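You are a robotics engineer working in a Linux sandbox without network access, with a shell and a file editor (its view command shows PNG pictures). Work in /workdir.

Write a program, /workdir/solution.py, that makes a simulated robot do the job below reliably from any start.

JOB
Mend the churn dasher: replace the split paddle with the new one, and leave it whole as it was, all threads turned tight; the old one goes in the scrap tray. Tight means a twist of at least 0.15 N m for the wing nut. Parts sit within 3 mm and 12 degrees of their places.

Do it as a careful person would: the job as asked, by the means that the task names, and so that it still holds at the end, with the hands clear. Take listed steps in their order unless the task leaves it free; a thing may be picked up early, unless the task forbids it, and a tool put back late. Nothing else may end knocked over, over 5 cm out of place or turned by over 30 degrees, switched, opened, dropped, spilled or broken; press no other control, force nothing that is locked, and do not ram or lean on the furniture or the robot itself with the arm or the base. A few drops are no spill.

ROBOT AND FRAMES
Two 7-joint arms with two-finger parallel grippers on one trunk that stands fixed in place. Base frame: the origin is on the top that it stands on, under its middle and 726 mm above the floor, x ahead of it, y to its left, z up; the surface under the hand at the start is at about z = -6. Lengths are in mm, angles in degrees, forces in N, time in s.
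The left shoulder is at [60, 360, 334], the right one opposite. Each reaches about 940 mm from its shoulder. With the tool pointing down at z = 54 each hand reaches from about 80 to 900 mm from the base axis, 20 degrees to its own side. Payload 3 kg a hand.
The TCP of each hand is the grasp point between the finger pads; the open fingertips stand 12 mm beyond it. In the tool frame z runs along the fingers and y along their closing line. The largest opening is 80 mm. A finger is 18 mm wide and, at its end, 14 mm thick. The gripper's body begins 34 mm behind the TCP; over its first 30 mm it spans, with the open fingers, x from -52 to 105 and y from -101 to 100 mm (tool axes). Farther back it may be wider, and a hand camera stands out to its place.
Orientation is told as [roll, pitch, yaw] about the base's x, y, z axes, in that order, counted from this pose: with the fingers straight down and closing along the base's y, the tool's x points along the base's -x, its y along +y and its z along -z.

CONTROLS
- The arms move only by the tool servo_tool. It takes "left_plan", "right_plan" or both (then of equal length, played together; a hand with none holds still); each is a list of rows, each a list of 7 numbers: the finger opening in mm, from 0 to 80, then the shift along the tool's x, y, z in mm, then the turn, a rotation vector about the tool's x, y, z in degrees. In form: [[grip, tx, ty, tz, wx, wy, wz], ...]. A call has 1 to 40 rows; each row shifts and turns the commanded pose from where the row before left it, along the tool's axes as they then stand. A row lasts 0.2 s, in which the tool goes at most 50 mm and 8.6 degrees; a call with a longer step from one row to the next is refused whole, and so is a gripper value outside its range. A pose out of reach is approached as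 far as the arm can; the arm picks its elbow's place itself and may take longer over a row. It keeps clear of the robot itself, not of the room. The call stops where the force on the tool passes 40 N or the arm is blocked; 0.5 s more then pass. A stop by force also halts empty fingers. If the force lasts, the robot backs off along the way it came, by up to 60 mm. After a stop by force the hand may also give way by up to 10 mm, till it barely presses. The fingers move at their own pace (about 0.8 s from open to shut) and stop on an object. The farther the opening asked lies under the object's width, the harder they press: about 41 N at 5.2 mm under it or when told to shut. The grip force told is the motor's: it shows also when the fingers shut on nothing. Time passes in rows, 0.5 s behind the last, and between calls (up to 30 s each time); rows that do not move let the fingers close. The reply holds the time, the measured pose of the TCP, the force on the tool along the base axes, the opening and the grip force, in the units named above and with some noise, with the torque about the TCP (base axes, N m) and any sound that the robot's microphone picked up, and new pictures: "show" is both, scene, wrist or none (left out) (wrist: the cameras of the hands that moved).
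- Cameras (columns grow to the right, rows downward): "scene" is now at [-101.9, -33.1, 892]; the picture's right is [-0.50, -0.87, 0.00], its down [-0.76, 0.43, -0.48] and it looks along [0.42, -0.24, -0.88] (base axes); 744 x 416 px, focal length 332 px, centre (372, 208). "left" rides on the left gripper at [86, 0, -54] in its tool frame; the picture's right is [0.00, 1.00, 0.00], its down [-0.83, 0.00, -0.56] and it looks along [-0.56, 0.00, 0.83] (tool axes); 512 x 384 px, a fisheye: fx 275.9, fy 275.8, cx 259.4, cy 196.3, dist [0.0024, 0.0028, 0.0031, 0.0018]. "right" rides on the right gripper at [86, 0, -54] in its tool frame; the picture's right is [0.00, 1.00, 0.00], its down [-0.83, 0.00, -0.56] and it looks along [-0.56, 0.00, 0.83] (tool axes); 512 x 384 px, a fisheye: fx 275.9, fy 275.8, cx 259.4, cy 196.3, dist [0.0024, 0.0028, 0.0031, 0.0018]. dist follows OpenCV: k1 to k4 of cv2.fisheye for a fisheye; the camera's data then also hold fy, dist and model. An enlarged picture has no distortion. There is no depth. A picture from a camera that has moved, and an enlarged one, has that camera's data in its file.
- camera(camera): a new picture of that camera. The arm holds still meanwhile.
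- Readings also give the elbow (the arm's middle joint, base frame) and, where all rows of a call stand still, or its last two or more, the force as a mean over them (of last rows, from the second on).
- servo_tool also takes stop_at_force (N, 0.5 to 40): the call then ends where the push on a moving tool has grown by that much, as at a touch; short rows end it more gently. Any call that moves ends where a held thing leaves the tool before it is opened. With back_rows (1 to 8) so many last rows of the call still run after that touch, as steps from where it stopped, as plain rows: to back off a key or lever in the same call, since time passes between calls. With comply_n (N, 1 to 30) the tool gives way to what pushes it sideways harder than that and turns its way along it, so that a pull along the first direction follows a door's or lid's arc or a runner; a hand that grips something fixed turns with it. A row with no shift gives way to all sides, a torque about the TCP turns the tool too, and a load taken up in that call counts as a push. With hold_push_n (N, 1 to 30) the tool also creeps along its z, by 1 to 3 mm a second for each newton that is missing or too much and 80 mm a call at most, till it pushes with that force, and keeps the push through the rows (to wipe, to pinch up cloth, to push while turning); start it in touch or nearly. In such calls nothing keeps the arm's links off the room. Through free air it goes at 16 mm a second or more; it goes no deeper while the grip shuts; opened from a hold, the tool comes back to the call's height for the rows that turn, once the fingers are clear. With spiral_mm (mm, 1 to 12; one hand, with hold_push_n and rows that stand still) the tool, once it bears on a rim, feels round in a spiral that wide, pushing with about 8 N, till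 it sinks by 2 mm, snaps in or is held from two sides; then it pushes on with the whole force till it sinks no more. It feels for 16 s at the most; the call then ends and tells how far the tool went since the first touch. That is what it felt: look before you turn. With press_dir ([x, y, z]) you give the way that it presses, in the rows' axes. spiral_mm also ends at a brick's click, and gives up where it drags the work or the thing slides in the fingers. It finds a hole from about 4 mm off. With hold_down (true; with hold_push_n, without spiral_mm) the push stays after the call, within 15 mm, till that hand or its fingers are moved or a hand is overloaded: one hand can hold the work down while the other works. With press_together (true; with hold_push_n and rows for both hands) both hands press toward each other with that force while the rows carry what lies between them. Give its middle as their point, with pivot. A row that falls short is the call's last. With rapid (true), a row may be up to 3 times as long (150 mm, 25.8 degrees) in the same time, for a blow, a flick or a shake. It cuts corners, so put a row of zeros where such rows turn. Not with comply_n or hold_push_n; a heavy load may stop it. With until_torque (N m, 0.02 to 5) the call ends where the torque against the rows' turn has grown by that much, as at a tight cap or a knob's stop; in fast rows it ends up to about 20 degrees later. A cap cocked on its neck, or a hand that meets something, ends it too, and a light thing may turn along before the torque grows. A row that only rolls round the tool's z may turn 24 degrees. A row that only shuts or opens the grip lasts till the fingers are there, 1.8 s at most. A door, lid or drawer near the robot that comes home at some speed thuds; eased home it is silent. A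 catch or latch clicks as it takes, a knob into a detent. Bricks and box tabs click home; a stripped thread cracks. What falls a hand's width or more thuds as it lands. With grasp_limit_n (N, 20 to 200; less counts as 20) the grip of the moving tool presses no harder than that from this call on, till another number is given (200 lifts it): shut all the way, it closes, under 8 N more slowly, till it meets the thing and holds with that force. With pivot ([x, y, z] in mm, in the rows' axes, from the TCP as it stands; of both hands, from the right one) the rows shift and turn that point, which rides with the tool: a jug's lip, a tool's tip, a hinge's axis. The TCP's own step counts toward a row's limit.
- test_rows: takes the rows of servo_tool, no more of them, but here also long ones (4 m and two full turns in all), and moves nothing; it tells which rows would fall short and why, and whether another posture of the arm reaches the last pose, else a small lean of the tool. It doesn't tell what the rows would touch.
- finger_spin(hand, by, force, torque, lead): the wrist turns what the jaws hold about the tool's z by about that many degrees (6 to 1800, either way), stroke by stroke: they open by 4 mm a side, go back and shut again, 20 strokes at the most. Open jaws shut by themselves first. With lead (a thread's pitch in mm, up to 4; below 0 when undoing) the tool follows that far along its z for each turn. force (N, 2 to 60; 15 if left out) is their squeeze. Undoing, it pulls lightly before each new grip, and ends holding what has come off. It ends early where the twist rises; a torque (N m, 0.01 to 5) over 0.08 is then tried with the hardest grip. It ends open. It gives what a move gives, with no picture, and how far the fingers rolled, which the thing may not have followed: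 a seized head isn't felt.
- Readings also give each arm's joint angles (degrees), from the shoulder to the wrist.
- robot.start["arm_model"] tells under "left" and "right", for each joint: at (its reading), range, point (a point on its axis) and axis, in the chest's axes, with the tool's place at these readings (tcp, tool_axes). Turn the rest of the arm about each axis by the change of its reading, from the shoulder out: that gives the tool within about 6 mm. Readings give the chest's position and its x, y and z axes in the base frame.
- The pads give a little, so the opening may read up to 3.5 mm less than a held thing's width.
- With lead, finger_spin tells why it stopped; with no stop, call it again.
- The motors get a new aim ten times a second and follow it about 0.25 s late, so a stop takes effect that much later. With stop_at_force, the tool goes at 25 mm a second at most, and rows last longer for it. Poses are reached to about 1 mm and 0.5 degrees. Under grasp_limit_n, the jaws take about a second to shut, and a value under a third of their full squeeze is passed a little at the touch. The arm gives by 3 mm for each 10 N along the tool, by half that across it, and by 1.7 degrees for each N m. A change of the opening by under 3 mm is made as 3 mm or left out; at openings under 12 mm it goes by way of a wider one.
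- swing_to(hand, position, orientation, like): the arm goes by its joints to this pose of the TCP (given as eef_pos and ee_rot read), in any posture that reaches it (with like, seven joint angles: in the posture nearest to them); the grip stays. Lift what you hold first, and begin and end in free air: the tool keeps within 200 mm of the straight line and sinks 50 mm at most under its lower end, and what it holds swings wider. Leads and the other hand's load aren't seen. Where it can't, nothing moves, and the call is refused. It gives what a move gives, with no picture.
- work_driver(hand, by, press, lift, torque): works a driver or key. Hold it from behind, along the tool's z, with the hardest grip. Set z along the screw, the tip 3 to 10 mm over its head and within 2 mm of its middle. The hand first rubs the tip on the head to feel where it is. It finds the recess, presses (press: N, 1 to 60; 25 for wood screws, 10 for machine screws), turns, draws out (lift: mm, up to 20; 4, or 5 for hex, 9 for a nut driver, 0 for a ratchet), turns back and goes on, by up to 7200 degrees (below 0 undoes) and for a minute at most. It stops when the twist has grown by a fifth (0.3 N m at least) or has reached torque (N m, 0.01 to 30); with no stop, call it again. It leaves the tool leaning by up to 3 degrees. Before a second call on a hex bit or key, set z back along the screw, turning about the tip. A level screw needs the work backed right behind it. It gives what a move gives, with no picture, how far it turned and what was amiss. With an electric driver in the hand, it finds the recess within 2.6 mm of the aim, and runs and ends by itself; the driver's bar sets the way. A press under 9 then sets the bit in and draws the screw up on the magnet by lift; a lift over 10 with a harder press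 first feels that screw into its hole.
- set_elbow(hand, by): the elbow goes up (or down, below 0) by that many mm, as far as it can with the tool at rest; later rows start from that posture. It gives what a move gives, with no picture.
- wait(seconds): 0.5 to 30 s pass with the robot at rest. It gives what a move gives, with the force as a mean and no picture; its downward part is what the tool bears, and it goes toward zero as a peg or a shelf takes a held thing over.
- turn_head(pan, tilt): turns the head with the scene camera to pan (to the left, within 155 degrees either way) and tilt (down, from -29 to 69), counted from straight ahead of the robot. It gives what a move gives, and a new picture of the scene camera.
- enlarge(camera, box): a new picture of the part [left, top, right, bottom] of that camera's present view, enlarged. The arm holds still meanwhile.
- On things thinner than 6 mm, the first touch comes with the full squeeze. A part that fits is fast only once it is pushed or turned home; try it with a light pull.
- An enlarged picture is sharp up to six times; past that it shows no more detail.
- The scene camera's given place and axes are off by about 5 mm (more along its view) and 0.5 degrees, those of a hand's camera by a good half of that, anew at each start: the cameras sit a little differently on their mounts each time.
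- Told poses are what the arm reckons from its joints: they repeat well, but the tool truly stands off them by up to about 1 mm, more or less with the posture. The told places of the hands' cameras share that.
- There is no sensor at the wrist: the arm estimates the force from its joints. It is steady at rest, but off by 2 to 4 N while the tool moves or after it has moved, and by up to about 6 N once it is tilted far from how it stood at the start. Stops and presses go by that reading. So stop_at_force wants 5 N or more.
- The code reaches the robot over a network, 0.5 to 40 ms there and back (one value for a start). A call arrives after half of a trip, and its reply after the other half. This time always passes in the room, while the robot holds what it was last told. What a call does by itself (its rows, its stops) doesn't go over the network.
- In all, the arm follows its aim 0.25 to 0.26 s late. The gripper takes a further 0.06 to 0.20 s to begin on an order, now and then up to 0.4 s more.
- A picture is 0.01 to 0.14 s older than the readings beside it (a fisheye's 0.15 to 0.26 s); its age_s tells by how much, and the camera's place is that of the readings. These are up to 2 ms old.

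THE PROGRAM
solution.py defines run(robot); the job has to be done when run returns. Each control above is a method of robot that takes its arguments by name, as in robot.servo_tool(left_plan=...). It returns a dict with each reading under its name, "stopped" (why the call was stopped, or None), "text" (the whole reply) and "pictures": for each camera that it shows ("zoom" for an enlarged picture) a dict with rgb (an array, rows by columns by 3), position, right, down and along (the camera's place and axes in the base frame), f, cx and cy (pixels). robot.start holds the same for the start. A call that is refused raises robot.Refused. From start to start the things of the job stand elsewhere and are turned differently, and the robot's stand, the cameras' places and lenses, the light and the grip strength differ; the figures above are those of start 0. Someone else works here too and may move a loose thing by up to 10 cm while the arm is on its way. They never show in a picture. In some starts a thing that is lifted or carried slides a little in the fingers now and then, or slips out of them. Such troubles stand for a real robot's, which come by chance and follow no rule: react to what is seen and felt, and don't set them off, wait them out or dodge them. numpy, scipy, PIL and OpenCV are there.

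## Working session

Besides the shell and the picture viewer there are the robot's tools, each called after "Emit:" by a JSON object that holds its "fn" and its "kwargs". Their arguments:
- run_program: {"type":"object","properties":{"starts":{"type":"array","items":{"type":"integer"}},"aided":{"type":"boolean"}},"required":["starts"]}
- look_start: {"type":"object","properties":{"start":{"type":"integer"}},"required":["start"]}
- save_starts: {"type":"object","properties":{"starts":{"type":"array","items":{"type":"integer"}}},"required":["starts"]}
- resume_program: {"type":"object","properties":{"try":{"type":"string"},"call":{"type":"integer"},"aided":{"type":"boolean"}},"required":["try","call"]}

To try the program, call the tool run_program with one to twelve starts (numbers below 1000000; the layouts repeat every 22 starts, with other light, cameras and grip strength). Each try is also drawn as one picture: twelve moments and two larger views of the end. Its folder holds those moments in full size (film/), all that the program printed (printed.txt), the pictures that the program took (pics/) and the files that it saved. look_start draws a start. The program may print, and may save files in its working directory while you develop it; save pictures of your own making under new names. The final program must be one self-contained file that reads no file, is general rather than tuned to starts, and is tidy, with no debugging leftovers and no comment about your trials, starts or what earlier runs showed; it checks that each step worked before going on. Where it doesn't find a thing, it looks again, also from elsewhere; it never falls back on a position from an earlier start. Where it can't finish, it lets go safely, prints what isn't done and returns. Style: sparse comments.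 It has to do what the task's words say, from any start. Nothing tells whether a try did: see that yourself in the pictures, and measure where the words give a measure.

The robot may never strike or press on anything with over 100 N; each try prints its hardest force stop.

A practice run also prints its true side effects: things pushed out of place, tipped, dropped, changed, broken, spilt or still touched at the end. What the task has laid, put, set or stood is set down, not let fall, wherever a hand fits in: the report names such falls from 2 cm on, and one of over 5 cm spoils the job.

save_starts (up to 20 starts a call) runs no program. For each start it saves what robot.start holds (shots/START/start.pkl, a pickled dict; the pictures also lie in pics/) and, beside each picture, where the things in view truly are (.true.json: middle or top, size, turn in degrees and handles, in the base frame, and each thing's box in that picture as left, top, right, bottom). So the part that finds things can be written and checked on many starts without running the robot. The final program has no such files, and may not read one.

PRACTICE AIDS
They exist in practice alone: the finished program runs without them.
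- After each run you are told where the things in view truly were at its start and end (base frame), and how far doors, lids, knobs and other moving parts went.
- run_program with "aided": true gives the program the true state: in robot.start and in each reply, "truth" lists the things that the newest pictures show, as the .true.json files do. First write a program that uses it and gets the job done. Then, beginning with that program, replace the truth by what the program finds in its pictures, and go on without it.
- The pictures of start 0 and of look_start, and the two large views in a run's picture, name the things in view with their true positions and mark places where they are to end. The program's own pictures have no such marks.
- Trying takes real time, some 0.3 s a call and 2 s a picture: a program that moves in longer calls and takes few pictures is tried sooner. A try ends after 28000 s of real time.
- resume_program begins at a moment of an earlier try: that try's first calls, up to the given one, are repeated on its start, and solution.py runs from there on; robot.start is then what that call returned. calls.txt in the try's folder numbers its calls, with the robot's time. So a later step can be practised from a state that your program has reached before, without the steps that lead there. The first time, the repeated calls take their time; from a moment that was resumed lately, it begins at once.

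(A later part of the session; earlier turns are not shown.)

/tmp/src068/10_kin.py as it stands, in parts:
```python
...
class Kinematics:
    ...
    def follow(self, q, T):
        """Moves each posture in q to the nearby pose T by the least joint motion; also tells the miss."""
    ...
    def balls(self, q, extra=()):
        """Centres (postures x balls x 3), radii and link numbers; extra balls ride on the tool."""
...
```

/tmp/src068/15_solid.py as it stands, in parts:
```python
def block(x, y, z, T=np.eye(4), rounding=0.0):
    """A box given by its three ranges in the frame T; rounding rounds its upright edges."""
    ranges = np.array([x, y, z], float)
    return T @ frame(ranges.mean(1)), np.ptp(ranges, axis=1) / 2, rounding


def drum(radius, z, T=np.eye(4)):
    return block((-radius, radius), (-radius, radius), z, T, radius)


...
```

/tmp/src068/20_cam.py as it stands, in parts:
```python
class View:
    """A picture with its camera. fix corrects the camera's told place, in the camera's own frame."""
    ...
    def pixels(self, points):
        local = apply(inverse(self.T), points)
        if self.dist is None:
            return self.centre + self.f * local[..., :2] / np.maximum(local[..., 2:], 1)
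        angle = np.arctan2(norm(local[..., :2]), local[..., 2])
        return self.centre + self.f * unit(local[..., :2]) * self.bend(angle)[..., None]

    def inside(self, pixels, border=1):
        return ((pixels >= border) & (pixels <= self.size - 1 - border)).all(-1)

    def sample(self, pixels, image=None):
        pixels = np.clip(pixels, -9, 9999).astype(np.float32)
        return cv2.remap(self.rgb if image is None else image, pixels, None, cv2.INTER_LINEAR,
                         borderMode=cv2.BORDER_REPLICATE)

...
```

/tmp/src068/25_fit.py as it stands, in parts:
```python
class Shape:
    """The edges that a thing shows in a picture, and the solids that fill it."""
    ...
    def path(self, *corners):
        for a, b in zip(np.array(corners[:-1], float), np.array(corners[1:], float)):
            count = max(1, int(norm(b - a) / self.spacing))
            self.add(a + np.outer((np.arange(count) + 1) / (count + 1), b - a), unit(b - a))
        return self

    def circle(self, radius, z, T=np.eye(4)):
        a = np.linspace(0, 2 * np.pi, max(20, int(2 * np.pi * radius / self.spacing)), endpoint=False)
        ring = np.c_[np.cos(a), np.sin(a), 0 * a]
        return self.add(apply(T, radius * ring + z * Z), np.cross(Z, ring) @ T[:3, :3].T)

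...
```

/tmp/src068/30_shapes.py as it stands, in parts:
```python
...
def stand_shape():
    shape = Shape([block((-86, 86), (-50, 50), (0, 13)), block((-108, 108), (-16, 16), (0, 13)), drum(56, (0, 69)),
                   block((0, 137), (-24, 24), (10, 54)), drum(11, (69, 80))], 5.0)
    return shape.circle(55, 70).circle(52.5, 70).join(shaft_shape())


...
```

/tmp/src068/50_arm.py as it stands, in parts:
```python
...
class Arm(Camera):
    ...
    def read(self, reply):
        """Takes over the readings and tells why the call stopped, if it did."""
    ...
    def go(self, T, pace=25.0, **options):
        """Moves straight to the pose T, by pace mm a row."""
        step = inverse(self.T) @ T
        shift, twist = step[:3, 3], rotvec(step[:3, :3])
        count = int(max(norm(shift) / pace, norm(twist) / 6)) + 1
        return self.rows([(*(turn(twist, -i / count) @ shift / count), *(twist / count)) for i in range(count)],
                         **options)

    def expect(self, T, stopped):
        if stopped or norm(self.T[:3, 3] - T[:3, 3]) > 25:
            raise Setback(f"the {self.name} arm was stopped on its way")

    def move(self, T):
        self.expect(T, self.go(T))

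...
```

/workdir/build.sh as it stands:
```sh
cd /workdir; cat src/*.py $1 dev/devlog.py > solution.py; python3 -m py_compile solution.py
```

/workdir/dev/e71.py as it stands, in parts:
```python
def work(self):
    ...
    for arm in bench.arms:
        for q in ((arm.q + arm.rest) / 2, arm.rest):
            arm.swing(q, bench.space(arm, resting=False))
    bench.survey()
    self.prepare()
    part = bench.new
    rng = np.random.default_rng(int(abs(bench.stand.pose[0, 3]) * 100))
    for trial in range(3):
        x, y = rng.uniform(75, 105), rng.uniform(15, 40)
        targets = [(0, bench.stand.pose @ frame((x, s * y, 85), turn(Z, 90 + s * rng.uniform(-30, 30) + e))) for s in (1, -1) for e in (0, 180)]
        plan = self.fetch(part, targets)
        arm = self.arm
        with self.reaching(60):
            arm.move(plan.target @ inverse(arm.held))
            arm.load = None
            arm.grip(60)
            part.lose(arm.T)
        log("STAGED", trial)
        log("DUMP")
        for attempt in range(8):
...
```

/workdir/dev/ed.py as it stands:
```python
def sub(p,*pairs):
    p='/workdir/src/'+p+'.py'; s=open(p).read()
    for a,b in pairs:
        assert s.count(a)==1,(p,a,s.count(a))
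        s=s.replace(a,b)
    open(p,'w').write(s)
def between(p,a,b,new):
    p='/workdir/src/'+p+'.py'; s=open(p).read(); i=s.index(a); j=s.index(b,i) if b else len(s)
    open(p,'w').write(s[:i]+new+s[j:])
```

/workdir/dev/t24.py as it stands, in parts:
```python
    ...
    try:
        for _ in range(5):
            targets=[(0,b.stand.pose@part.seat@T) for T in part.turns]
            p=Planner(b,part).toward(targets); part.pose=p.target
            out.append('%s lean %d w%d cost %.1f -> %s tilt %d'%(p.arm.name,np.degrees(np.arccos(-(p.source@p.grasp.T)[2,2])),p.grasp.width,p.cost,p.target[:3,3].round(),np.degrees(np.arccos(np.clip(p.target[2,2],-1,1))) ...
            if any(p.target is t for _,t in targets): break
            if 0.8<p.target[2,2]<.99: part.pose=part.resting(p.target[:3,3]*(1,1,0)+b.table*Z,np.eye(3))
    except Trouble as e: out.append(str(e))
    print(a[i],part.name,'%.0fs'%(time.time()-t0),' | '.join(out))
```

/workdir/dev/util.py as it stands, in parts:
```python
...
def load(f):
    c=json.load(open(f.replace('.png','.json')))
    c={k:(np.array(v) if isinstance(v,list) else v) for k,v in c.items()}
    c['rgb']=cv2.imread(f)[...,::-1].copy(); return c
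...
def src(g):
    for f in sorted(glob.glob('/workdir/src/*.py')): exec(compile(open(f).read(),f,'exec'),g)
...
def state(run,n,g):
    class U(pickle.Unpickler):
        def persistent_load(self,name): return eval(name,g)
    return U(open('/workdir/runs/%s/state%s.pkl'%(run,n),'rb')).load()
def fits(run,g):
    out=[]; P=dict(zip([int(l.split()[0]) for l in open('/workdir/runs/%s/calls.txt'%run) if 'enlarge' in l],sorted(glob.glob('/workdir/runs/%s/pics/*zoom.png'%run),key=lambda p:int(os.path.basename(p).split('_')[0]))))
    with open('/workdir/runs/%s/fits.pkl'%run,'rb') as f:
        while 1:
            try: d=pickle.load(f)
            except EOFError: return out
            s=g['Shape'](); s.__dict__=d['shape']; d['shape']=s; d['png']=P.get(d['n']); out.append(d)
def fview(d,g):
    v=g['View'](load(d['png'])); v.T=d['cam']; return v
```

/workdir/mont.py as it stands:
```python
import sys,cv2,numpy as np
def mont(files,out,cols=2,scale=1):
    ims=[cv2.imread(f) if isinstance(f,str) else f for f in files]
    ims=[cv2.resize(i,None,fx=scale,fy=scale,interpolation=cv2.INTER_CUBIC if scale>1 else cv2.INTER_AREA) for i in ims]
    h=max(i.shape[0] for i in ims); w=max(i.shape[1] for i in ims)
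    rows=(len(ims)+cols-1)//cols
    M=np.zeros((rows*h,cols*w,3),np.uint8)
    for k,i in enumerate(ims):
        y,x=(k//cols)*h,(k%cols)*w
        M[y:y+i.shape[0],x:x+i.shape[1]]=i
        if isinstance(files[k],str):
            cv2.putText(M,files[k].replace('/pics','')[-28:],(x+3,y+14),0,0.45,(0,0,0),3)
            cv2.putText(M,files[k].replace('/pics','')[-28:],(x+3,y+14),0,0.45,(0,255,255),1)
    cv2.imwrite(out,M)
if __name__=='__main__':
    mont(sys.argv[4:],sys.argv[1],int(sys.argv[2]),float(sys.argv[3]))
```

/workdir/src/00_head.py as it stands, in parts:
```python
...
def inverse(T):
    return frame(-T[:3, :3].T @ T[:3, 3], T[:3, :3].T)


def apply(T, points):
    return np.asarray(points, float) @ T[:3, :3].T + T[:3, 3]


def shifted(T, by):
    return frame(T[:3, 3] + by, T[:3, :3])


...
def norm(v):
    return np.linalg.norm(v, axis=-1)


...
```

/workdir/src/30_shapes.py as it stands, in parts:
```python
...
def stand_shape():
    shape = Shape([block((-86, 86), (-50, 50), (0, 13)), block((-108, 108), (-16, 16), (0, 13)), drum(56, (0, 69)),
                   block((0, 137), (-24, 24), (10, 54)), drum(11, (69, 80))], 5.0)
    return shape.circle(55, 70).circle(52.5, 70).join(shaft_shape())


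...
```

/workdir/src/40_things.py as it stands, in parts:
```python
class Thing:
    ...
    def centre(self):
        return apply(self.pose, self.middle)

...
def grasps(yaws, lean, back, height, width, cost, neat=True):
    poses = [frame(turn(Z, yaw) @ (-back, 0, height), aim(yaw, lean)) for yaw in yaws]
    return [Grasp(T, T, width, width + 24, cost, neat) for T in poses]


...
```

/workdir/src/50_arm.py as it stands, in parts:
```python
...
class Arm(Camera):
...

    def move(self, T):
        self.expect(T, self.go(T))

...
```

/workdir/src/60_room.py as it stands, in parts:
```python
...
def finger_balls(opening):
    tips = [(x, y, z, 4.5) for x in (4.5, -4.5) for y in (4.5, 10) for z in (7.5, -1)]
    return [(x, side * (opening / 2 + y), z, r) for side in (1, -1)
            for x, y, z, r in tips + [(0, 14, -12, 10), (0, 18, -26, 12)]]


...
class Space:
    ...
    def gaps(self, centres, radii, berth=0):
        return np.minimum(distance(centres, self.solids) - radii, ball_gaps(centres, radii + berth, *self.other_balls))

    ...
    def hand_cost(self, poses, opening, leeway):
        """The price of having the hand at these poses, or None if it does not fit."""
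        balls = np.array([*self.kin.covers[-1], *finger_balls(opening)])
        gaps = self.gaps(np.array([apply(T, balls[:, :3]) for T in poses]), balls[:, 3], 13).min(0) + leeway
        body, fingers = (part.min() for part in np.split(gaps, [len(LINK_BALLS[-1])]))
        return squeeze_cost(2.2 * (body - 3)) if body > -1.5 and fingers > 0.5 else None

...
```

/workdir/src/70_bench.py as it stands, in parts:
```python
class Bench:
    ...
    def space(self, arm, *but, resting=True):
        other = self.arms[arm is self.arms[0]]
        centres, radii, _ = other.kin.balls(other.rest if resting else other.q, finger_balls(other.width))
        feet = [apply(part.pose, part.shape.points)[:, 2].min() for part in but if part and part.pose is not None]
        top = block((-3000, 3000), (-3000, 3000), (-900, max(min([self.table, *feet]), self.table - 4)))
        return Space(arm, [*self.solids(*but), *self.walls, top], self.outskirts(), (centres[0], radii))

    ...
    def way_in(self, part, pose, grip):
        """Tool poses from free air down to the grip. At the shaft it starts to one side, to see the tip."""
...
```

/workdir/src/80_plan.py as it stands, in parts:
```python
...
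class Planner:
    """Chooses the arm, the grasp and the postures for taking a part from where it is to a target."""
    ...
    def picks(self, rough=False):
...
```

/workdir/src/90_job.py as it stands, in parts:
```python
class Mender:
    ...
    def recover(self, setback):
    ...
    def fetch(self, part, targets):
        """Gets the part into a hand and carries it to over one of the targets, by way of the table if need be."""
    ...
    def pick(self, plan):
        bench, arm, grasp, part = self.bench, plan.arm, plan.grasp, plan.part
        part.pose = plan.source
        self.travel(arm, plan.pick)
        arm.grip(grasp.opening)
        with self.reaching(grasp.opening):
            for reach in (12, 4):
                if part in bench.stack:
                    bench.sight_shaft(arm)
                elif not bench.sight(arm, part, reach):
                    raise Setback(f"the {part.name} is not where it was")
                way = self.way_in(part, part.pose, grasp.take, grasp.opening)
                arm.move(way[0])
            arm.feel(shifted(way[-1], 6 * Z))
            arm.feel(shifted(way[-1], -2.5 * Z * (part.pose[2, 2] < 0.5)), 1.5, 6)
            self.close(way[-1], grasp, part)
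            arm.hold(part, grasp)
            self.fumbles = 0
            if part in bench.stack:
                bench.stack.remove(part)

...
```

```bash
cd /workdir && ls runs/078_start1027/film; sed -n 1,40p runs/078_start1027/printed.txt | cut -c1-300; grep -A22 "#288 SETBACK" runs/078_start1027/log.txt | grep -v truth | cut -c1-170; cd dev; cat > t72.py <<'E'
from util import *
src(globals())
run='078_start1027'
for n in (266,273,281,288):
    m=state(run,n,globals()); b=m.bench; a=m.arm
    print(n,a.T[:3,3].round(),'z',a.T[:3,2].round(2),'y',a.T[:3,1].round(2),'x',a.T[:3,0].round(2),a.force)
    for dz in (0,-20,-40):
        q=a.kin.follow(a.q,shifted(a.T,dz*Z))[0]
        c,r,l=a.kin.balls(q,finger_balls(a.width))
        sp=b.space(a,b.new,resting=False)
        g=sp.gaps(c,r)[0]
        i=[k for k in np.argsort(g) if l[k]>0][:4]
        print('  ',dz,[(int(l[k]),c[0,k].round().tolist(),round(g[k])) for k in i])
print(b.stand.pose, b.new.pose)
E
python3 t72.py; ls ../runs/078_start1027/pics | tail -70 | head -40 | tr '\n' ' '
```

```text
00_0s.png
01_25s.png
02_71s.png
03_107s.png
04_133s.png
05_199s.png
06_246s.png
07_309s.png
08_364s.png
09_520s.png
10_611s.png
11_699s.png
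Trying again: the left arm was stopped on its way.
Trying again: the left arm was stopped on its way.
Trying again: the left arm was stopped on its way.
Trying again: the left arm was stopped on its way.
The dasher is mended and the split paddle is in the scrap tray.
 510.9 #288 SETBACK the left arm was stopped on its way
 510.9 #288 plan new paddle 7.66 left [26.05 16.36 20.05] -0.09 [228.92  25.88  16.69]
 520.4 #289 swing left [113.11  19.69 -47.39 142.73  87.17  43.51  43.69] 3.19 8.04 [110.   18.6 -44.2 142.8  86.3  42.2  43.7]
 521.4 #290 swing left [115.54  20.67 -47.33 140.83  75.27  38.52  50.5 ] 4.13 10.87 [111.5  19.2 -43.2 141.   73.9  36.8  50.7]
 523.3 #293 sight new paddle 0.74 [0.18 0.04 0.12] 0.19
 525.3 #296 sight new paddle 0.72 [-0.43 -0.13  0.03] 0.0
 531.3 #300 gripped 35.0 [ 0.25 -1.03 -2.58]
 536.3 #302 swing left [109.59  17.49 -55.38 145.46  49.62  50.55  20.  ] 3.89 11.81 [105.7  15.7 -51.6 145.9  47.7  49.1  21.4]
 537.3 #304 near/far 0.05 0.13
 537.3 #304 held new paddle 0.05 [-1.03 -1.09 -0.4 ] [-0.37 -0.02  0.66]
 543.8 #307 lowered True [-0.11  0.85  0.02] [ 0.5 -1.5  1.3]
 550.9 #313 spot new paddle left [220.62  34.36   6.26] [0. 1. 0.] 0.88
 555.4 #314 swing left [ 77.33   5.07 -33.33 114.07  31.33  69.    14.6 ] 2.43 3.05 [ 75.    4.9 -30.9 114.1  31.   68.9  14.7]
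 557.1 #315 swing left [ 50.67  -4.97 -16.67  82.03  15.67  89.5    7.3 ] 0.17 1.32 [ 50.5  -5.1 -16.6  82.2  15.7  89.5   7.2]
 558.8 #316 swing left [ 24. -15.   0.  50.   0. 110.   0.] 0.3 1.52 [ 24.2 -15.   -0.3  49.9   0.1 110.1   0. ]
 561.5 #317 swing right [ 37.85 -10.97   6.14  94.32   2.31  89.12   1.35] 3.65 4.78 [ 34.2 -11.1   9.2  94.4   2.9  89.2   0.8]
 563.5 #318 swing right [ 55.4   -7.23  10.19 139.05   3.32  68.04   3.5 ] 1.3 1.7 [ 54.1  -7.3  11.4 139.1   3.5  68.    3.7]
 566.0 #322 spot new paddle right [220.4   34.3    6.26] [0. 1. 0.] 0.84
266 [222. -81.  94.] z [-0.38 -0.64 -0.67] y [-0.86  0.5   0.  ] x [-0.33 -0.58  0.75] [ 2.2 -1.5 -0.7]
   0 [(6, [186.0, -63.0, 86.0], 18), (6, [168.0, -6.0, 128.0], 19), (6, [191.0, -66.0, 86.0], 20), (6, [189.0, -18.0, 128.0], 23)]
   -20 [(6, [183.0, -67.0, 72.0], 4), (6, [186.0, -62.0, 65.0], 4), (6, [188.0, -70.0, 72.0], 7), (6, [191.0, -65.0, 65.0], 8)]
   -40 [(6, [183.0, -68.0, 52.0], 1), (6, [186.0, -63.0, 46.0], 5), (6, [188.0, -71.0, 52.0], 5), (6, [186.0, -63.0, 58.0], 5)]
273 [225. -80.  96.] z [-0.36 -0.65 -0.67] y [-0.87  0.49  0.  ] x [-0.32 -0.58  0.74] [ 1.  -1.1  0.2]
   0 [(6, [170.0, -7.0, 130.0], 19), (6, [188.0, -64.0, 88.0], 20), (6, [193.0, -66.0, 88.0], 22), (6, [191.0, -19.0, 130.0], 24)]
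   -20 [(6, [189.0, -63.0, 68.0], 7), (6, [186.0, -69.0, 74.0], 7), (6, [190.0, -71.0, 74.0], 10), (6, [193.0, -66.0, 68.0], 11)]
   -40 [(6, [186.0, -69.0, 54.0], 3), (6, [189.0, -63.0, 48.0], 7), (6, [189.0, -63.0, 60.0], 7), (6, [191.0, -51.0, 64.0], 7)]
281 [224. -80.  96.] z [-0.36 -0.65 -0.67] y [-0.87  0.49  0.  ] x [-0.33 -0.59  0.74] [ 0.6 -1.8 -2.3]
   0 [(6, [169.0, -6.0, 130.0], 19), (6, [188.0, -63.0, 88.0], 20), (6, [193.0, -66.0, 88.0], 22), (6, [190.0, -18.0, 130.0], 24)]
   -20 [(6, [185.0, -68.0, 74.0], 7), (6, [188.0, -63.0, 67.0], 7), (6, [190.0, -71.0, 74.0], 10), (6, [193.0, -66.0, 67.0], 11)]
   -40 [(6, [185.0, -69.0, 54.0], 2), (6, [188.0, -63.0, 47.0], 6), (6, [188.0, -63.0, 60.0], 7), (6, [190.0, -51.0, 64.0], 7)]
288 [224. -81.  96.] z [-0.36 -0.65 -0.67] y [-0.87  0.49  0.  ] x [-0.33 -0.59  0.74] [ 0.9 -2.6  0.1]
   0 [(6, [169.0, -7.0, 131.0], 18), (6, [187.0, -64.0, 88.0], 20), (6, [192.0, -66.0, 88.0], 22), (6, [189.0, -19.0, 131.0], 23)]
   -20 [(6, [187.0, -63.0, 68.0], 6), (6, [185.0, -69.0, 74.0], 6), (6, [189.0, -71.0, 74.0], 9), (6, [192.0, -66.0, 68.0], 10)]
   -40 [(6, [184.0, -69.0, 55.0], 2), (6, [187.0, -64.0, 48.0], 6), (6, [190.0, -52.0, 65.0], 6), (6, [188.0, -64.0, 61.0], 6)]
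[[  0.78234668   0.62284322   0.         123.2109749 ]
 [ -0.62284322   0.78234668   0.         -79.37755096]
 [  0.           0.           1.          -3.64057623]
 [  0.           0.           0.           1.        ]] [[   0.23579334    0.18265263    0.9544839   195.70684646]
 [   0.93249998    0.23397385   -0.27513636 -104.47772268]
 [  -0.27357866    0.95493154   -0.1151541    19.3392266 ]
 [   0.            0.            0.            1.        ]]
268_zoom.json 268_zoom.png 270_zoom.json 270_zoom.png 272_zoom.json 272_zoom.png 275_left.json 275_left.png 277_zoom.json 277_zoom.png 280_zoom.json 280_zoom.png 282_zoom.json 282_zoom.png 284_zoom.json 284_zoom.png 287_left.json 287_left.png 289_zoom.json 289_zoom.png 296_zoom.json 296_zoom.png 303_zoom.json 303_zoom.png 312_zoom.json 312_zoom.png 319_zoom.json 319_zoom.png 327_zoom.json 327_zoom.png 330_zoom.json 330_zoom.png 338_zoom.json 338_zoom.png 346_left.json 346_left.png 348_zoom.json 348_zoom.png 355_right.json 355_right.png 
```

```bash
cd /workdir/dev && cat > t73.py <<'E'
from util import *
src(globals())
run='078_start1027'
m=state(run,266,globals()); b=m.bench; a=m.arm
P=sorted(glob.glob('../runs/%s/pics/*_left.png'%run),key=lambda p:int(os.path.basename(p).split('_')[0]))
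print([os.path.basename(p) for p in P])
ims=[]
for p in P:
    v=View(load(p),a.fix)
    c=apply(b.stand.pose,(40,0,40))
    if norm(v.eye-c)<380 and v.inside(v.pixels(c),90):
        im=np.uint8(v.rgb[...,::-1]).copy()
        u=v.pixels(c).astype(int)
        x0,y0=np.clip(u-130,0,v.size-260)
        im=cv2.resize(im[y0:y0+260,x0:x0+260],None,fx=2,fy=2,interpolation=cv2.INTER_CUBIC)
        for z in range(0,80,10):
            w=(v.pixels(np.array([185,-66,z]))-(x0,y0))*2
            cv2.circle(im,tuple(w.astype(int)),2,(0,0,255),-1)
        ims.append(im)
print(len(ims))
ims=ims[-6:]
while len(ims)%3: ims.append(0*ims[0])
cv2.imwrite('/tmp/a.png',np.vstack([np.hstack(ims[i:i+3]) for i in range(0,len(ims),3)]))
E
python3 t73.py
```

```text
['000_left.png', '046_left.png', '053_left.png', '059_left.png', '075_left.png', '110_left.png', '116_left.png', '187_left.png', '212_left.png', '218_left.png', '227_left.png', '235_left.png', '244_left.png', '252_left.png', '264_left.png', '275_left.png', '287_left.png', '346_left.png']
14
```

View /tmp/a.png

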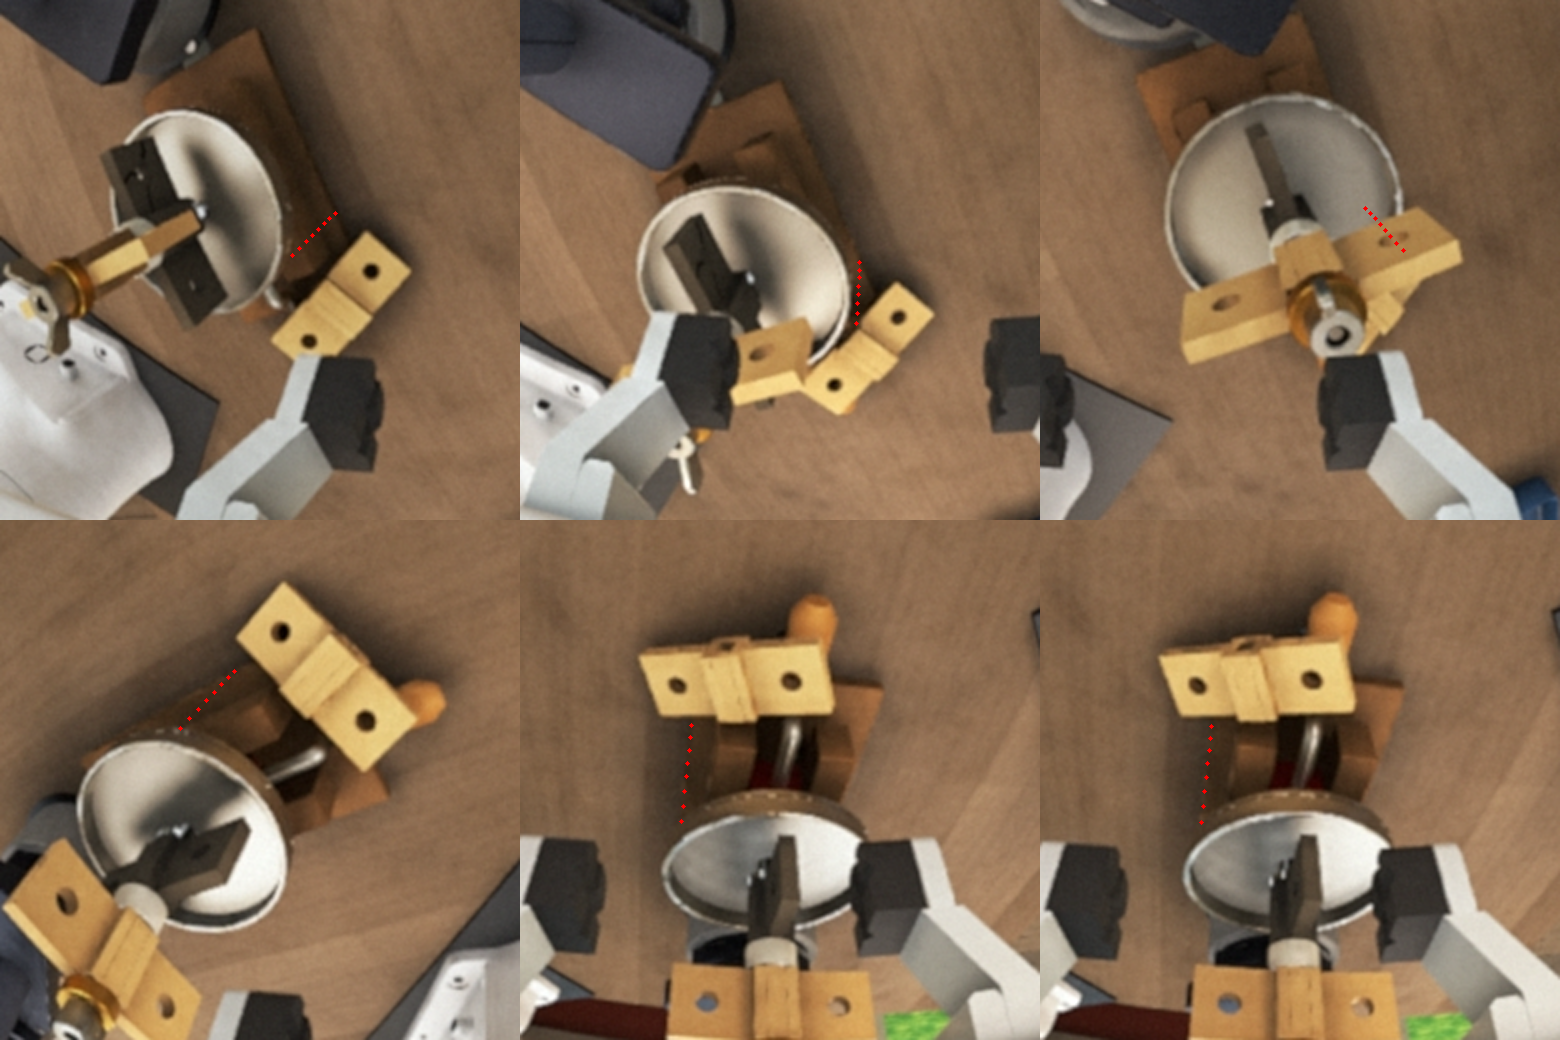

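```bash
cd /workdir/dev && cat > t74.py <<'E'
from util import *
src(globals())
run='078_start1027'
m=state(run,266,globals()); b=m.bench; a=m.arm
x1,y0,y1,z1=map(float,sys.argv[1:5])
ims=[]
for n in ('227','235','252','264','275','046'):
    v=View(load('../runs/%s/pics/%s_left.png'%(run,n)),a.fix)
    c=apply(b.stand.pose,(30,0,30))
    im=np.uint8(np.clip((v.rgb[...,::-1]/255)**.55*300,0,255)).copy()
    u=v.pixels(c).astype(int)
    o=np.clip(u-87,0,v.size-174)
    im=cv2.resize(im[o[1]:o[1]+174,o[0]:o[0]+174],None,fx=3,fy=3,interpolation=cv2.INTER_CUBIC)
    for p in product((x1,-x1),(y0,y1,-y0,-y1),(13,z1)):
        w=(v.pixels(apply(b.stand.pose,p))-o+.5)*3
        cv2.circle(im,tuple(w.astype(int)),2,(0,0,255) if p[2]>13 else (255,0,0),-1)
    ims.append(im)
cv2.imwrite('/tmp/a.png',np.vstack([np.hstack(ims[i:i+3]) for i in range(0,len(ims),3)]))
E
python3 t74.py 55 14 36 50
```

```text
(no output)
```

View /tmp/a.png

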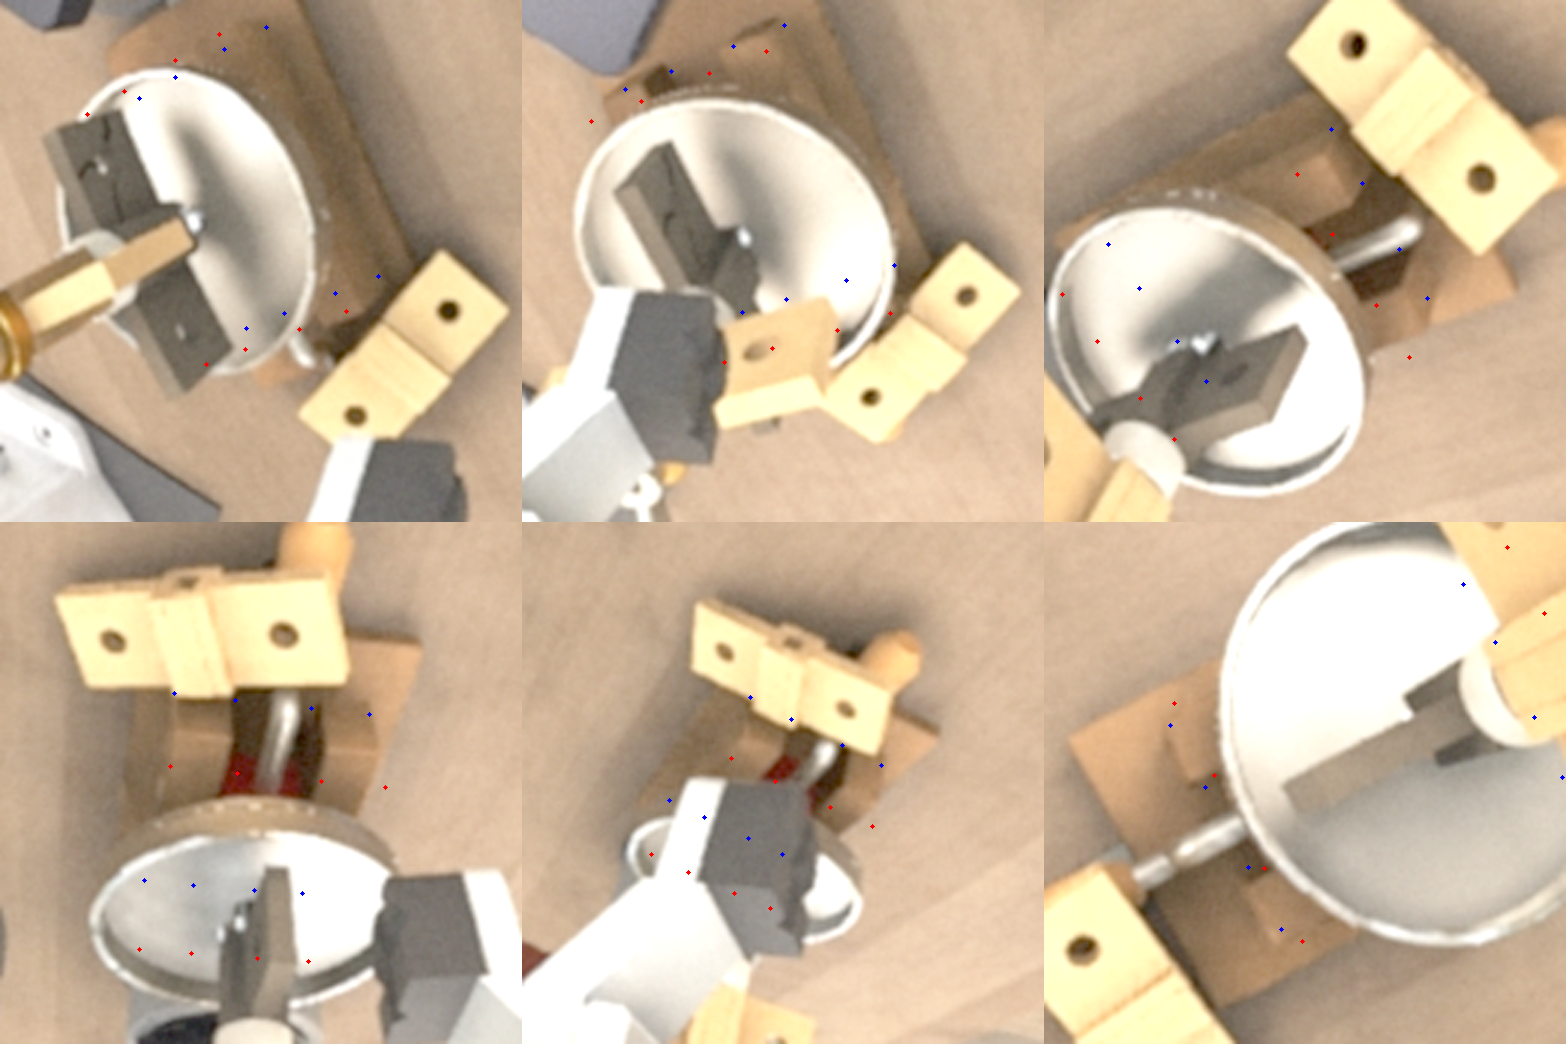

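```bash
cd /workdir && python3 - <<'E'
import sys; sys.path.insert(0,'dev')
from ed import *
sub('30_shapes',('''                   block((0, 137), (-24, 24), (10, 54)), drum(11, (69, 80))], 5.0)''',
'''                   block((0, 137), (-24, 24), (10, 54)), block((-58, 58), (-35, 35), (0, 42)), drum(11, (69, 80))], 5.0)'''))
sub('50_arm',('''    def move(self, T):
        self.expect(T, self.go(T))''','''    def move(self, T, **options):
        self.expect(T, self.go(T, **options))'''))
sub('90_job',('''                arm.move(way[0])
''','''                arm.move(way[0], pace=5.0, stop_at_force=12)
'''))
E
cd dev; cat > t75.py <<'E'
from util import *
src(globals())
run='078_start0'
m=state(run,47,globals()); b=m.bench; part=b.new
d=[d for d in fits(run,globals()) if d['n']==47]
T=max(d,key=lambda d:d['out'][1])['out'][0]
part.pose=T
print(part.centre(),T[:3,0])
base=list(part.grasps)
for lean in (60,75,90,105,120):
    part.grasps=grasps((90,-90),lean,18,18+10*np.cos(np.radians(lean))*2,20,3,False)
    P=Planner(b,part)
    print(lean,[(round(p.cost,1),p.arm.name) for p in P.picks()])
    for arm in b.arms:
      for g,f in product(part.grasps,part.flips):
        poses=b.way_in(part,T@f,g.take)
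        if poses[-1][2,2]<-.5: print('   ',arm.name,poses[-1][:3,3].round(),poses[-1][:3,2].round(1),poses[-1][:3,0].round(1),P.spaces[arm].hand_cost(poses,g.opening,0))
E
python3 t75.py
```

```text
[ 131.17933579 -219.81500869    3.80524596] [ 0.99855687 -0.05370451  0.        ]
60 []
    left [ 131. -230.   22.] [ 0.   0.5 -0.9] [-0.  -0.9 -0.5] None
    left [ 132. -210.   22.] [-0.  -0.5 -0.9] [ 0.   0.9 -0.5] None
    right [ 131. -230.   22.] [ 0.   0.5 -0.9] [-0.  -0.9 -0.5] None
    right [ 132. -210.   22.] [-0.  -0.5 -0.9] [ 0.   0.9 -0.5] None
75 []
    left [ 131. -225.   22.] [ 0.   0.3 -1. ] [-0.1 -1.  -0.3] None
    left [ 131. -215.   22.] [-0.  -0.3 -1. ] [ 0.1  1.  -0.3] None
    right [ 131. -225.   22.] [ 0.   0.3 -1. ] [-0.1 -1.  -0.3] None
    right [ 131. -215.   22.] [-0.  -0.3 -1. ] [ 0.1  1.  -0.3] None
90 []
    left [ 131. -220.   22.] [-0.  0. -1.] [-0.1 -1.   0. ] None
    left [ 131. -220.   22.] [ 0. -0. -1.] [ 0.1  1.  -0. ] None
    right [ 131. -220.   22.] [-0.  0. -1.] [-0.1 -1.   0. ] None
    right [ 131. -220.   22.] [ 0. -0. -1.] [ 0.1  1.  -0. ] None
105 []
    left [ 131. -215.   22.] [-0.  -0.3 -1. ] [-0.1 -1.   0.3] None
    left [ 131. -225.   22.] [ 0.   0.3 -1. ] [0.1 1.  0.3] None
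    right [ 131. -215.   22.] [-0.  -0.3 -1. ] [-0.1 -1.   0.3] None
    right [ 131. -225.   22.] [ 0.   0.3 -1. ] [0.1 1.  0.3] None
120 []
    left [ 132. -210.   22.] [-0.  -0.5 -0.9] [-0.  -0.9  0.5] None
    left [ 131. -230.   22.] [ 0.   0.5 -0.9] [0.  0.9 0.5] None
    right [ 132. -210.   22.] [-0.  -0.5 -0.9] [-0.  -0.9  0.5] None
    right [ 131. -230.   22.] [ 0.   0.5 -0.9] [0.  0.9 0.5] None
```

```bash
cd /workdir && awk '$1>86 && $1<445' runs/078_start1027/log.txt | grep " spot " | awk '{gsub(/[\[\]]/," "); if ($7>150 && $7<260 && $8<-60 && $8>-160) print}' | cut -c1-120
```

```text
  88.8 #41 spot new paddle left   214.54 -106.51   15.55   -0.33  0.94  0.03  0.56
  95.9 #46 spot new paddle left   215.27 -106.89   15.4    -0.33  0.94 -0.    0.49
 102.6 #51 spot new paddle left   215.21 -106.57   15.7    -0.33  0.94 -0.    0.5
 110.2 #55 spot new paddle scene   218.2  -110.73   14.91   -0.31  0.95  0.01  0.5
 117.4 #58 spot new paddle scene   216.24 -112.39   14.78   -0.31  0.95  0.    0.6
 129.1 #65 spot new paddle left   215.53 -107.33   15.45   -0.33  0.94 -0.    0.56
 265.9 #153 spot new paddle right   196.28 -104.3    13.95   -0.24  0.97 -0.06  0.46
 283.6 #164 spot new paddle left   197.13 -106.38   14.26   -0.24  0.97 -0.06  0.44
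 295.7 #170 spot new paddle scene   200.34 -108.65   14.68   -0.25  0.97 -0.07  0.33
 301.2 #172 spot new paddle scene  194.48 -97.87  42.36   -1.  0.  0.  0.5
 309.5 #175 spot new paddle scene  189.54 -81.54   7.39    0.22 -0.3   0.93  0.33
 338.6 #188 spot new paddle left   196.39 -105.14   16.8    -0.23  0.97 -0.12  0.62
 346.4 #193 spot new paddle left   197.08 -106.33   13.9    -0.23  0.97 -0.06  0.41
 359.7 #202 spot new paddle left   196.65 -107.43   17.01   -0.36  0.93 -0.01  0.45
 370.0 #209 spot new paddle left   197.63 -107.03   16.56   -0.3   0.95 -0.07  0.44
 382.8 #218 spot new paddle left   236.78 -140.78   25.5    -0.64 -0.12  0.76  0.28
 394.4 #225 spot new paddle left   194.28 -104.82   16.33   -0.26  0.96 -0.11  0.54
 410.8 #236 spot new paddle left   183.65 -109.23   42.36   -1.  0.  0.  0.38
 427.3 #247 spot new paddle left   192.16 -103.36   16.93   -0.28  0.95 -0.11  0.59
 442.6 #258 spot new paddle left   193.19 -103.19   16.96   -0.27  0.95 -0.12  0.6
```

```bash
cd /workdir/dev && cat > t76.py <<'E'
from util import *
src(globals())
ims=[]
for run,st in (('078_start1027',364),('078_start0',47),('078_start13',95)):
  m=state(run,st,globals()); b=m.bench
  got=[]
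  for a in b.arms:
    for p in glob.glob('../runs/%s/pics/*_%s.png'%(run,a.name)):
        v=View(load(p),a.fix)
        c=apply(b.stand.pose,(95,0,25))
        e=apply(inverse(b.stand.pose),v.eye)-(95,0,25)
        if norm(e)<450 and v.inside(v.pixels(c),60): got.append((abs(e[1])/norm(e),e[1],p,v))
  got.sort(key=lambda g:-g[0])
  for _,_,p,v in got[:3 if run.endswith('27') else 2 if run.endswith('0') else 1]:
    im=np.uint8(np.clip((v.rgb[...,::-1]/255)**.55*300,0,255)).copy()
    u=v.pixels(c).astype(int)
    o=np.clip(u-65,0,v.size-130)
    im=cv2.resize(im[o[1]:o[1]+130,o[0]:o[0]+130],None,fx=4,fy=4,interpolation=cv2.INTER_CUBIC)
    for q in product((60,80,100,120,137),(0,),(10,25,40,54)):
        w=(v.pixels(apply(b.stand.pose,q))-o+.5)*4
        cv2.circle(im,tuple(w.astype(int)),2,{10:(255,0,0),25:(0,160,0),40:(0,0,255),54:(0,0,0)}[q[2]],-1)
    ims.append(im)
cv2.imwrite('/tmp/a.png',np.vstack([np.hstack(ims[i:i+3]) for i in range(0,len(ims),3)]))
E
python3 t76.py
```

```text
(no output)
```

View /tmp/a.png

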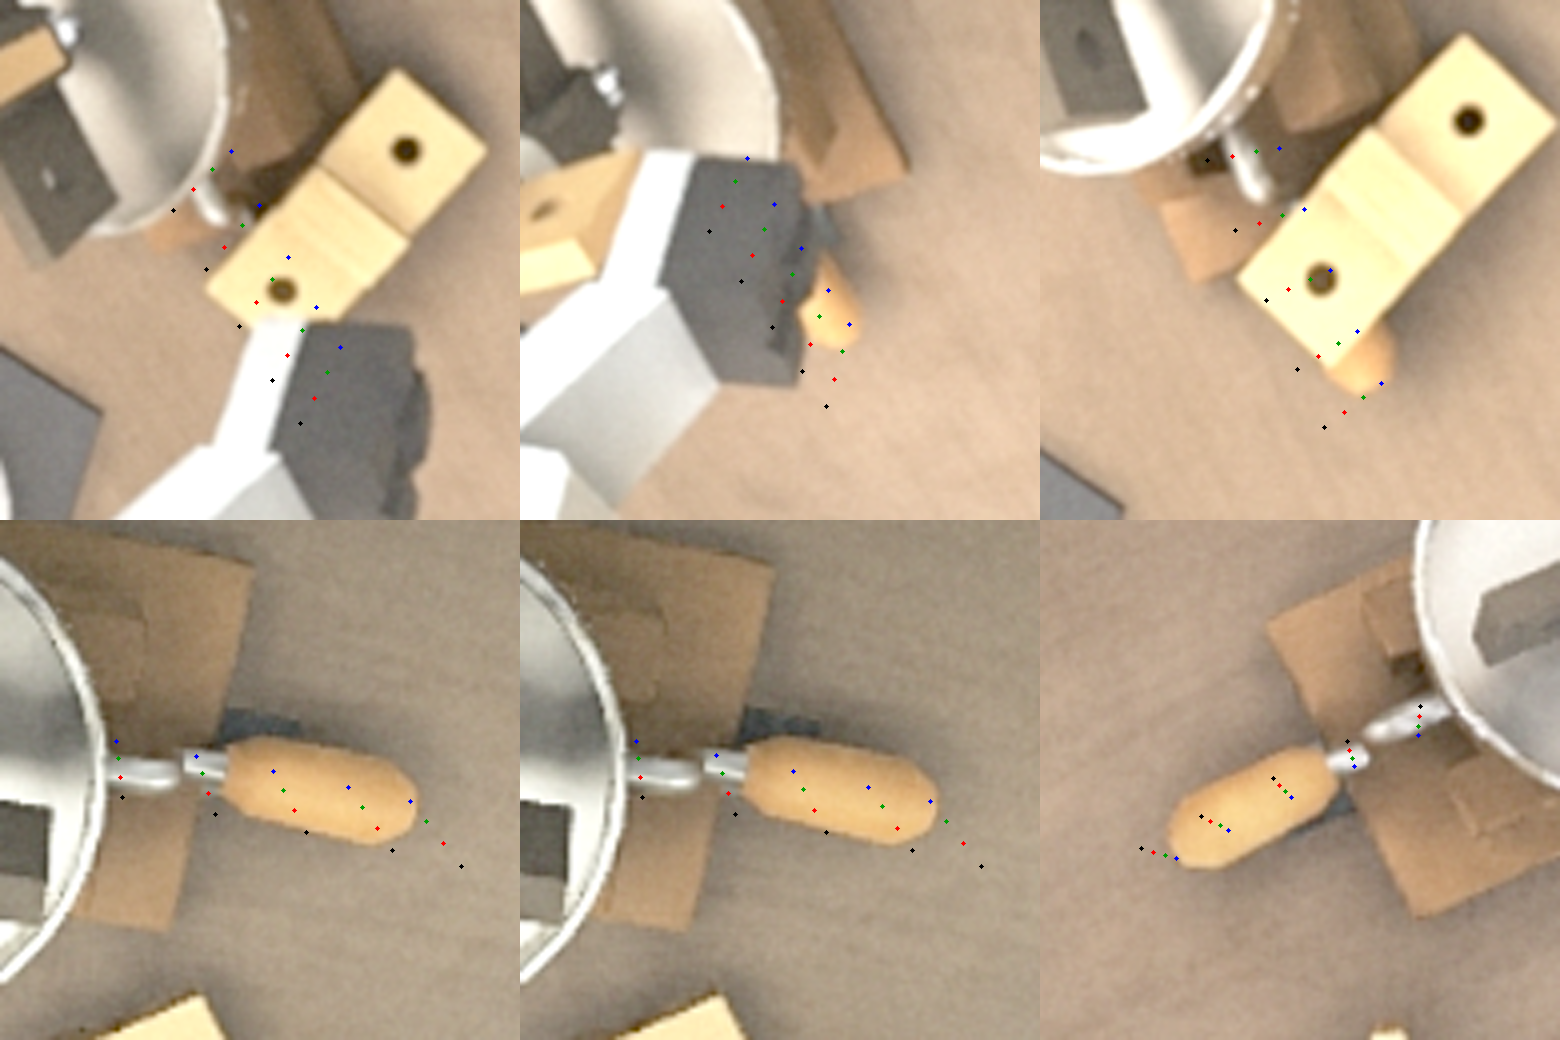

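```bash
cd /workdir/dev && cat > t77.py <<'E'
from util import *
src(globals())
ims=[]
runs=[os.path.basename(r) for r in sorted(glob.glob('../runs/0[67][1348]_start*')) if os.path.exists(r+'/fits.pkl')]
for run in runs:
    F=[d for d in fits(run,globals()) if d['png'] and len(d['shape'].solids)>15 and d['out'][1]>.6 and d['cam'][2,3]>800]
    if not F: continue
    d=F[-1]; T=d['out'][0]
    try: v=fview(d,globals())
    except Exception as e: continue
    P=sorted(glob.glob('../runs/%s/pics/*_scene.png'%run))
    best=None
    for p in P[1:6]:
        v=View(load(p))
        for s in (1,-1):
            c=apply(T,(112*s,0,18)); u=v.pixels(c)
            if v.inside(u,20):
                col=v.sample(u[None,None])[0,0]; w=col[0]-col[1]-abs(u[0]-372)/30
                if best is None or w>best[0]: best=(w,v,s)
    _,v,s=best
    g=np.dstack(np.meshgrid(s*np.arange(50,160,.8),s*np.arange(-45,45,.8)[::-1],18.))
    im=np.uint8(v.sample(v.pixels(apply(T,g)))[...,::-1]).copy()
    cv2.rectangle(im,(int(30/.8),int(31/.8)),(int(88/.8),int(59/.8)),(255,0,0),1)
    ims.append(im)
print(len(ims))
while len(ims)%10: ims.append(0*ims[0])
cv2.imwrite('/tmp/a.png',np.vstack([np.hstack(ims[i:i+10]) for i in range(0,len(ims),10)]))
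E
python3 t77.py
```

```text
54
```

View /tmp/a.png

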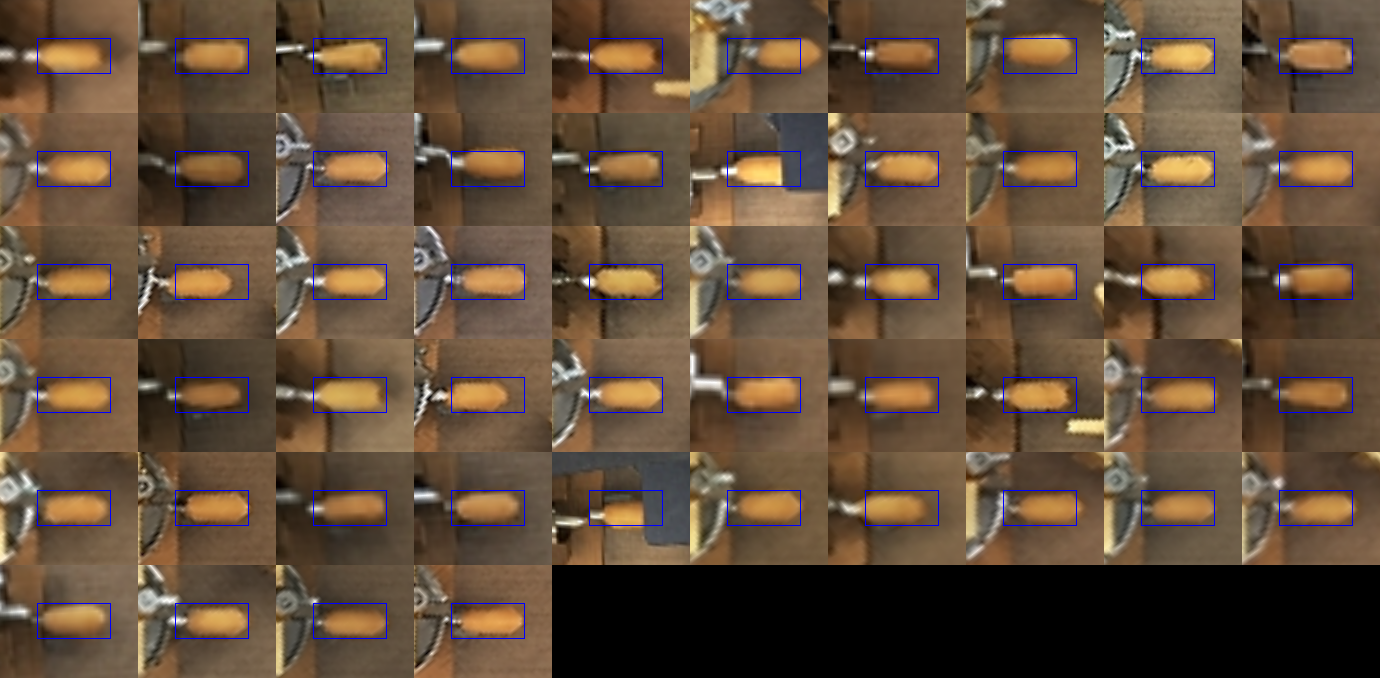

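```bash
cd /workdir && cat src/15_solid.py && python3 - <<'E'
import sys; sys.path.insert(0,'dev')
from ed import *
between('30_shapes','def stand_shape():','    return shape.circle(55, 70)','''def stand_shape():
    cradle = [block((-x, x), (-y, y), (0, z)) for x, y, z in ((86, 50, 13), (108, 16, 13), (58, 35, 42))]
    crank = [block((0, 82), (-7, 7), (10, 42)), block((80, 139), (-14, 14), (4, 31))]
    shape = Shape([*cradle, *crank, drum(56, (0, 69)), drum(58, (55, 64)), drum(11, (69, 80))], 5.0)
''')
E
sed -n '/def stand_shape/,/^$/p' src/30_shapes.py
python3 - <<'E'
s=open('/workdir/dev/e71.py').read()
s=s.replace('''        plan = self.fetch(part, targets)
''','''        for _ in range(5):
            try:
                plan = self.fetch(part, targets)
                break
            except Setback as setback:
                self.recover(setback)
''').replace("rng.uniform(75, 105), rng.uniform(15, 40)","rng.uniform(80, 115), rng.uniform(5, 35)")
open('/workdir/dev/e71.py','w').write(s)
E
sh build.sh dev/e71.py
```

```text
def block(x, y, z, T=np.eye(4), rounding=0.0):
    """A box given by its three ranges in the frame T; rounding rounds its upright edges."""
    ranges = np.array([x, y, z], float)
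    return T @ frame(ranges.mean(1)), np.ptp(ranges, axis=1) / 2, rounding


def drum(radius, z, T=np.eye(4)):
    return block((-radius, radius), (-radius, radius), z, T, radius)


def placed(T, solids):
    return [(T @ own, half, rounding) for own, half, rounding in solids]


def distance(points, solids):
    """Signed distance from each point to the nearest solid."""
    flat = np.asarray(points, np.float32).reshape(-1, 3).T
    least = np.full(flat.shape[1], 1e4, np.float32)
    for T, half, rounding in solids:
        back = inverse(T).astype(np.float32)
        x, y, z = np.abs(back[:3, :3] @ flat + back[:3, 3:]) - np.float32(half - (rounding, rounding, 0))[:, None]
        side = np.hypot(np.maximum(x, 0), np.maximum(y, 0)) + np.minimum(np.maximum(x, y), 0) - np.float32(rounding)
        least = np.minimum(least, np.hypot(np.maximum(side, 0), np.maximum(z, 0)) + np.minimum(np.maximum(side, z), 0))
    return least.reshape(np.shape(points)[:-1])


def stand_shape():
    cradle = [block((-x, x), (-y, y), (0, z)) for x, y, z in ((86, 50, 13), (108, 16, 13), (58, 35, 42))]
    crank = [block((0, 82), (-7, 7), (10, 42)), block((80, 139), (-14, 14), (4, 31))]
    shape = Shape([*cradle, *crank, drum(56, (0, 69)), drum(58, (55, 64)), drum(11, (69, 80))], 5.0)
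    return shape.circle(55, 70).circle(52.5, 70).join(shaft_shape())
```

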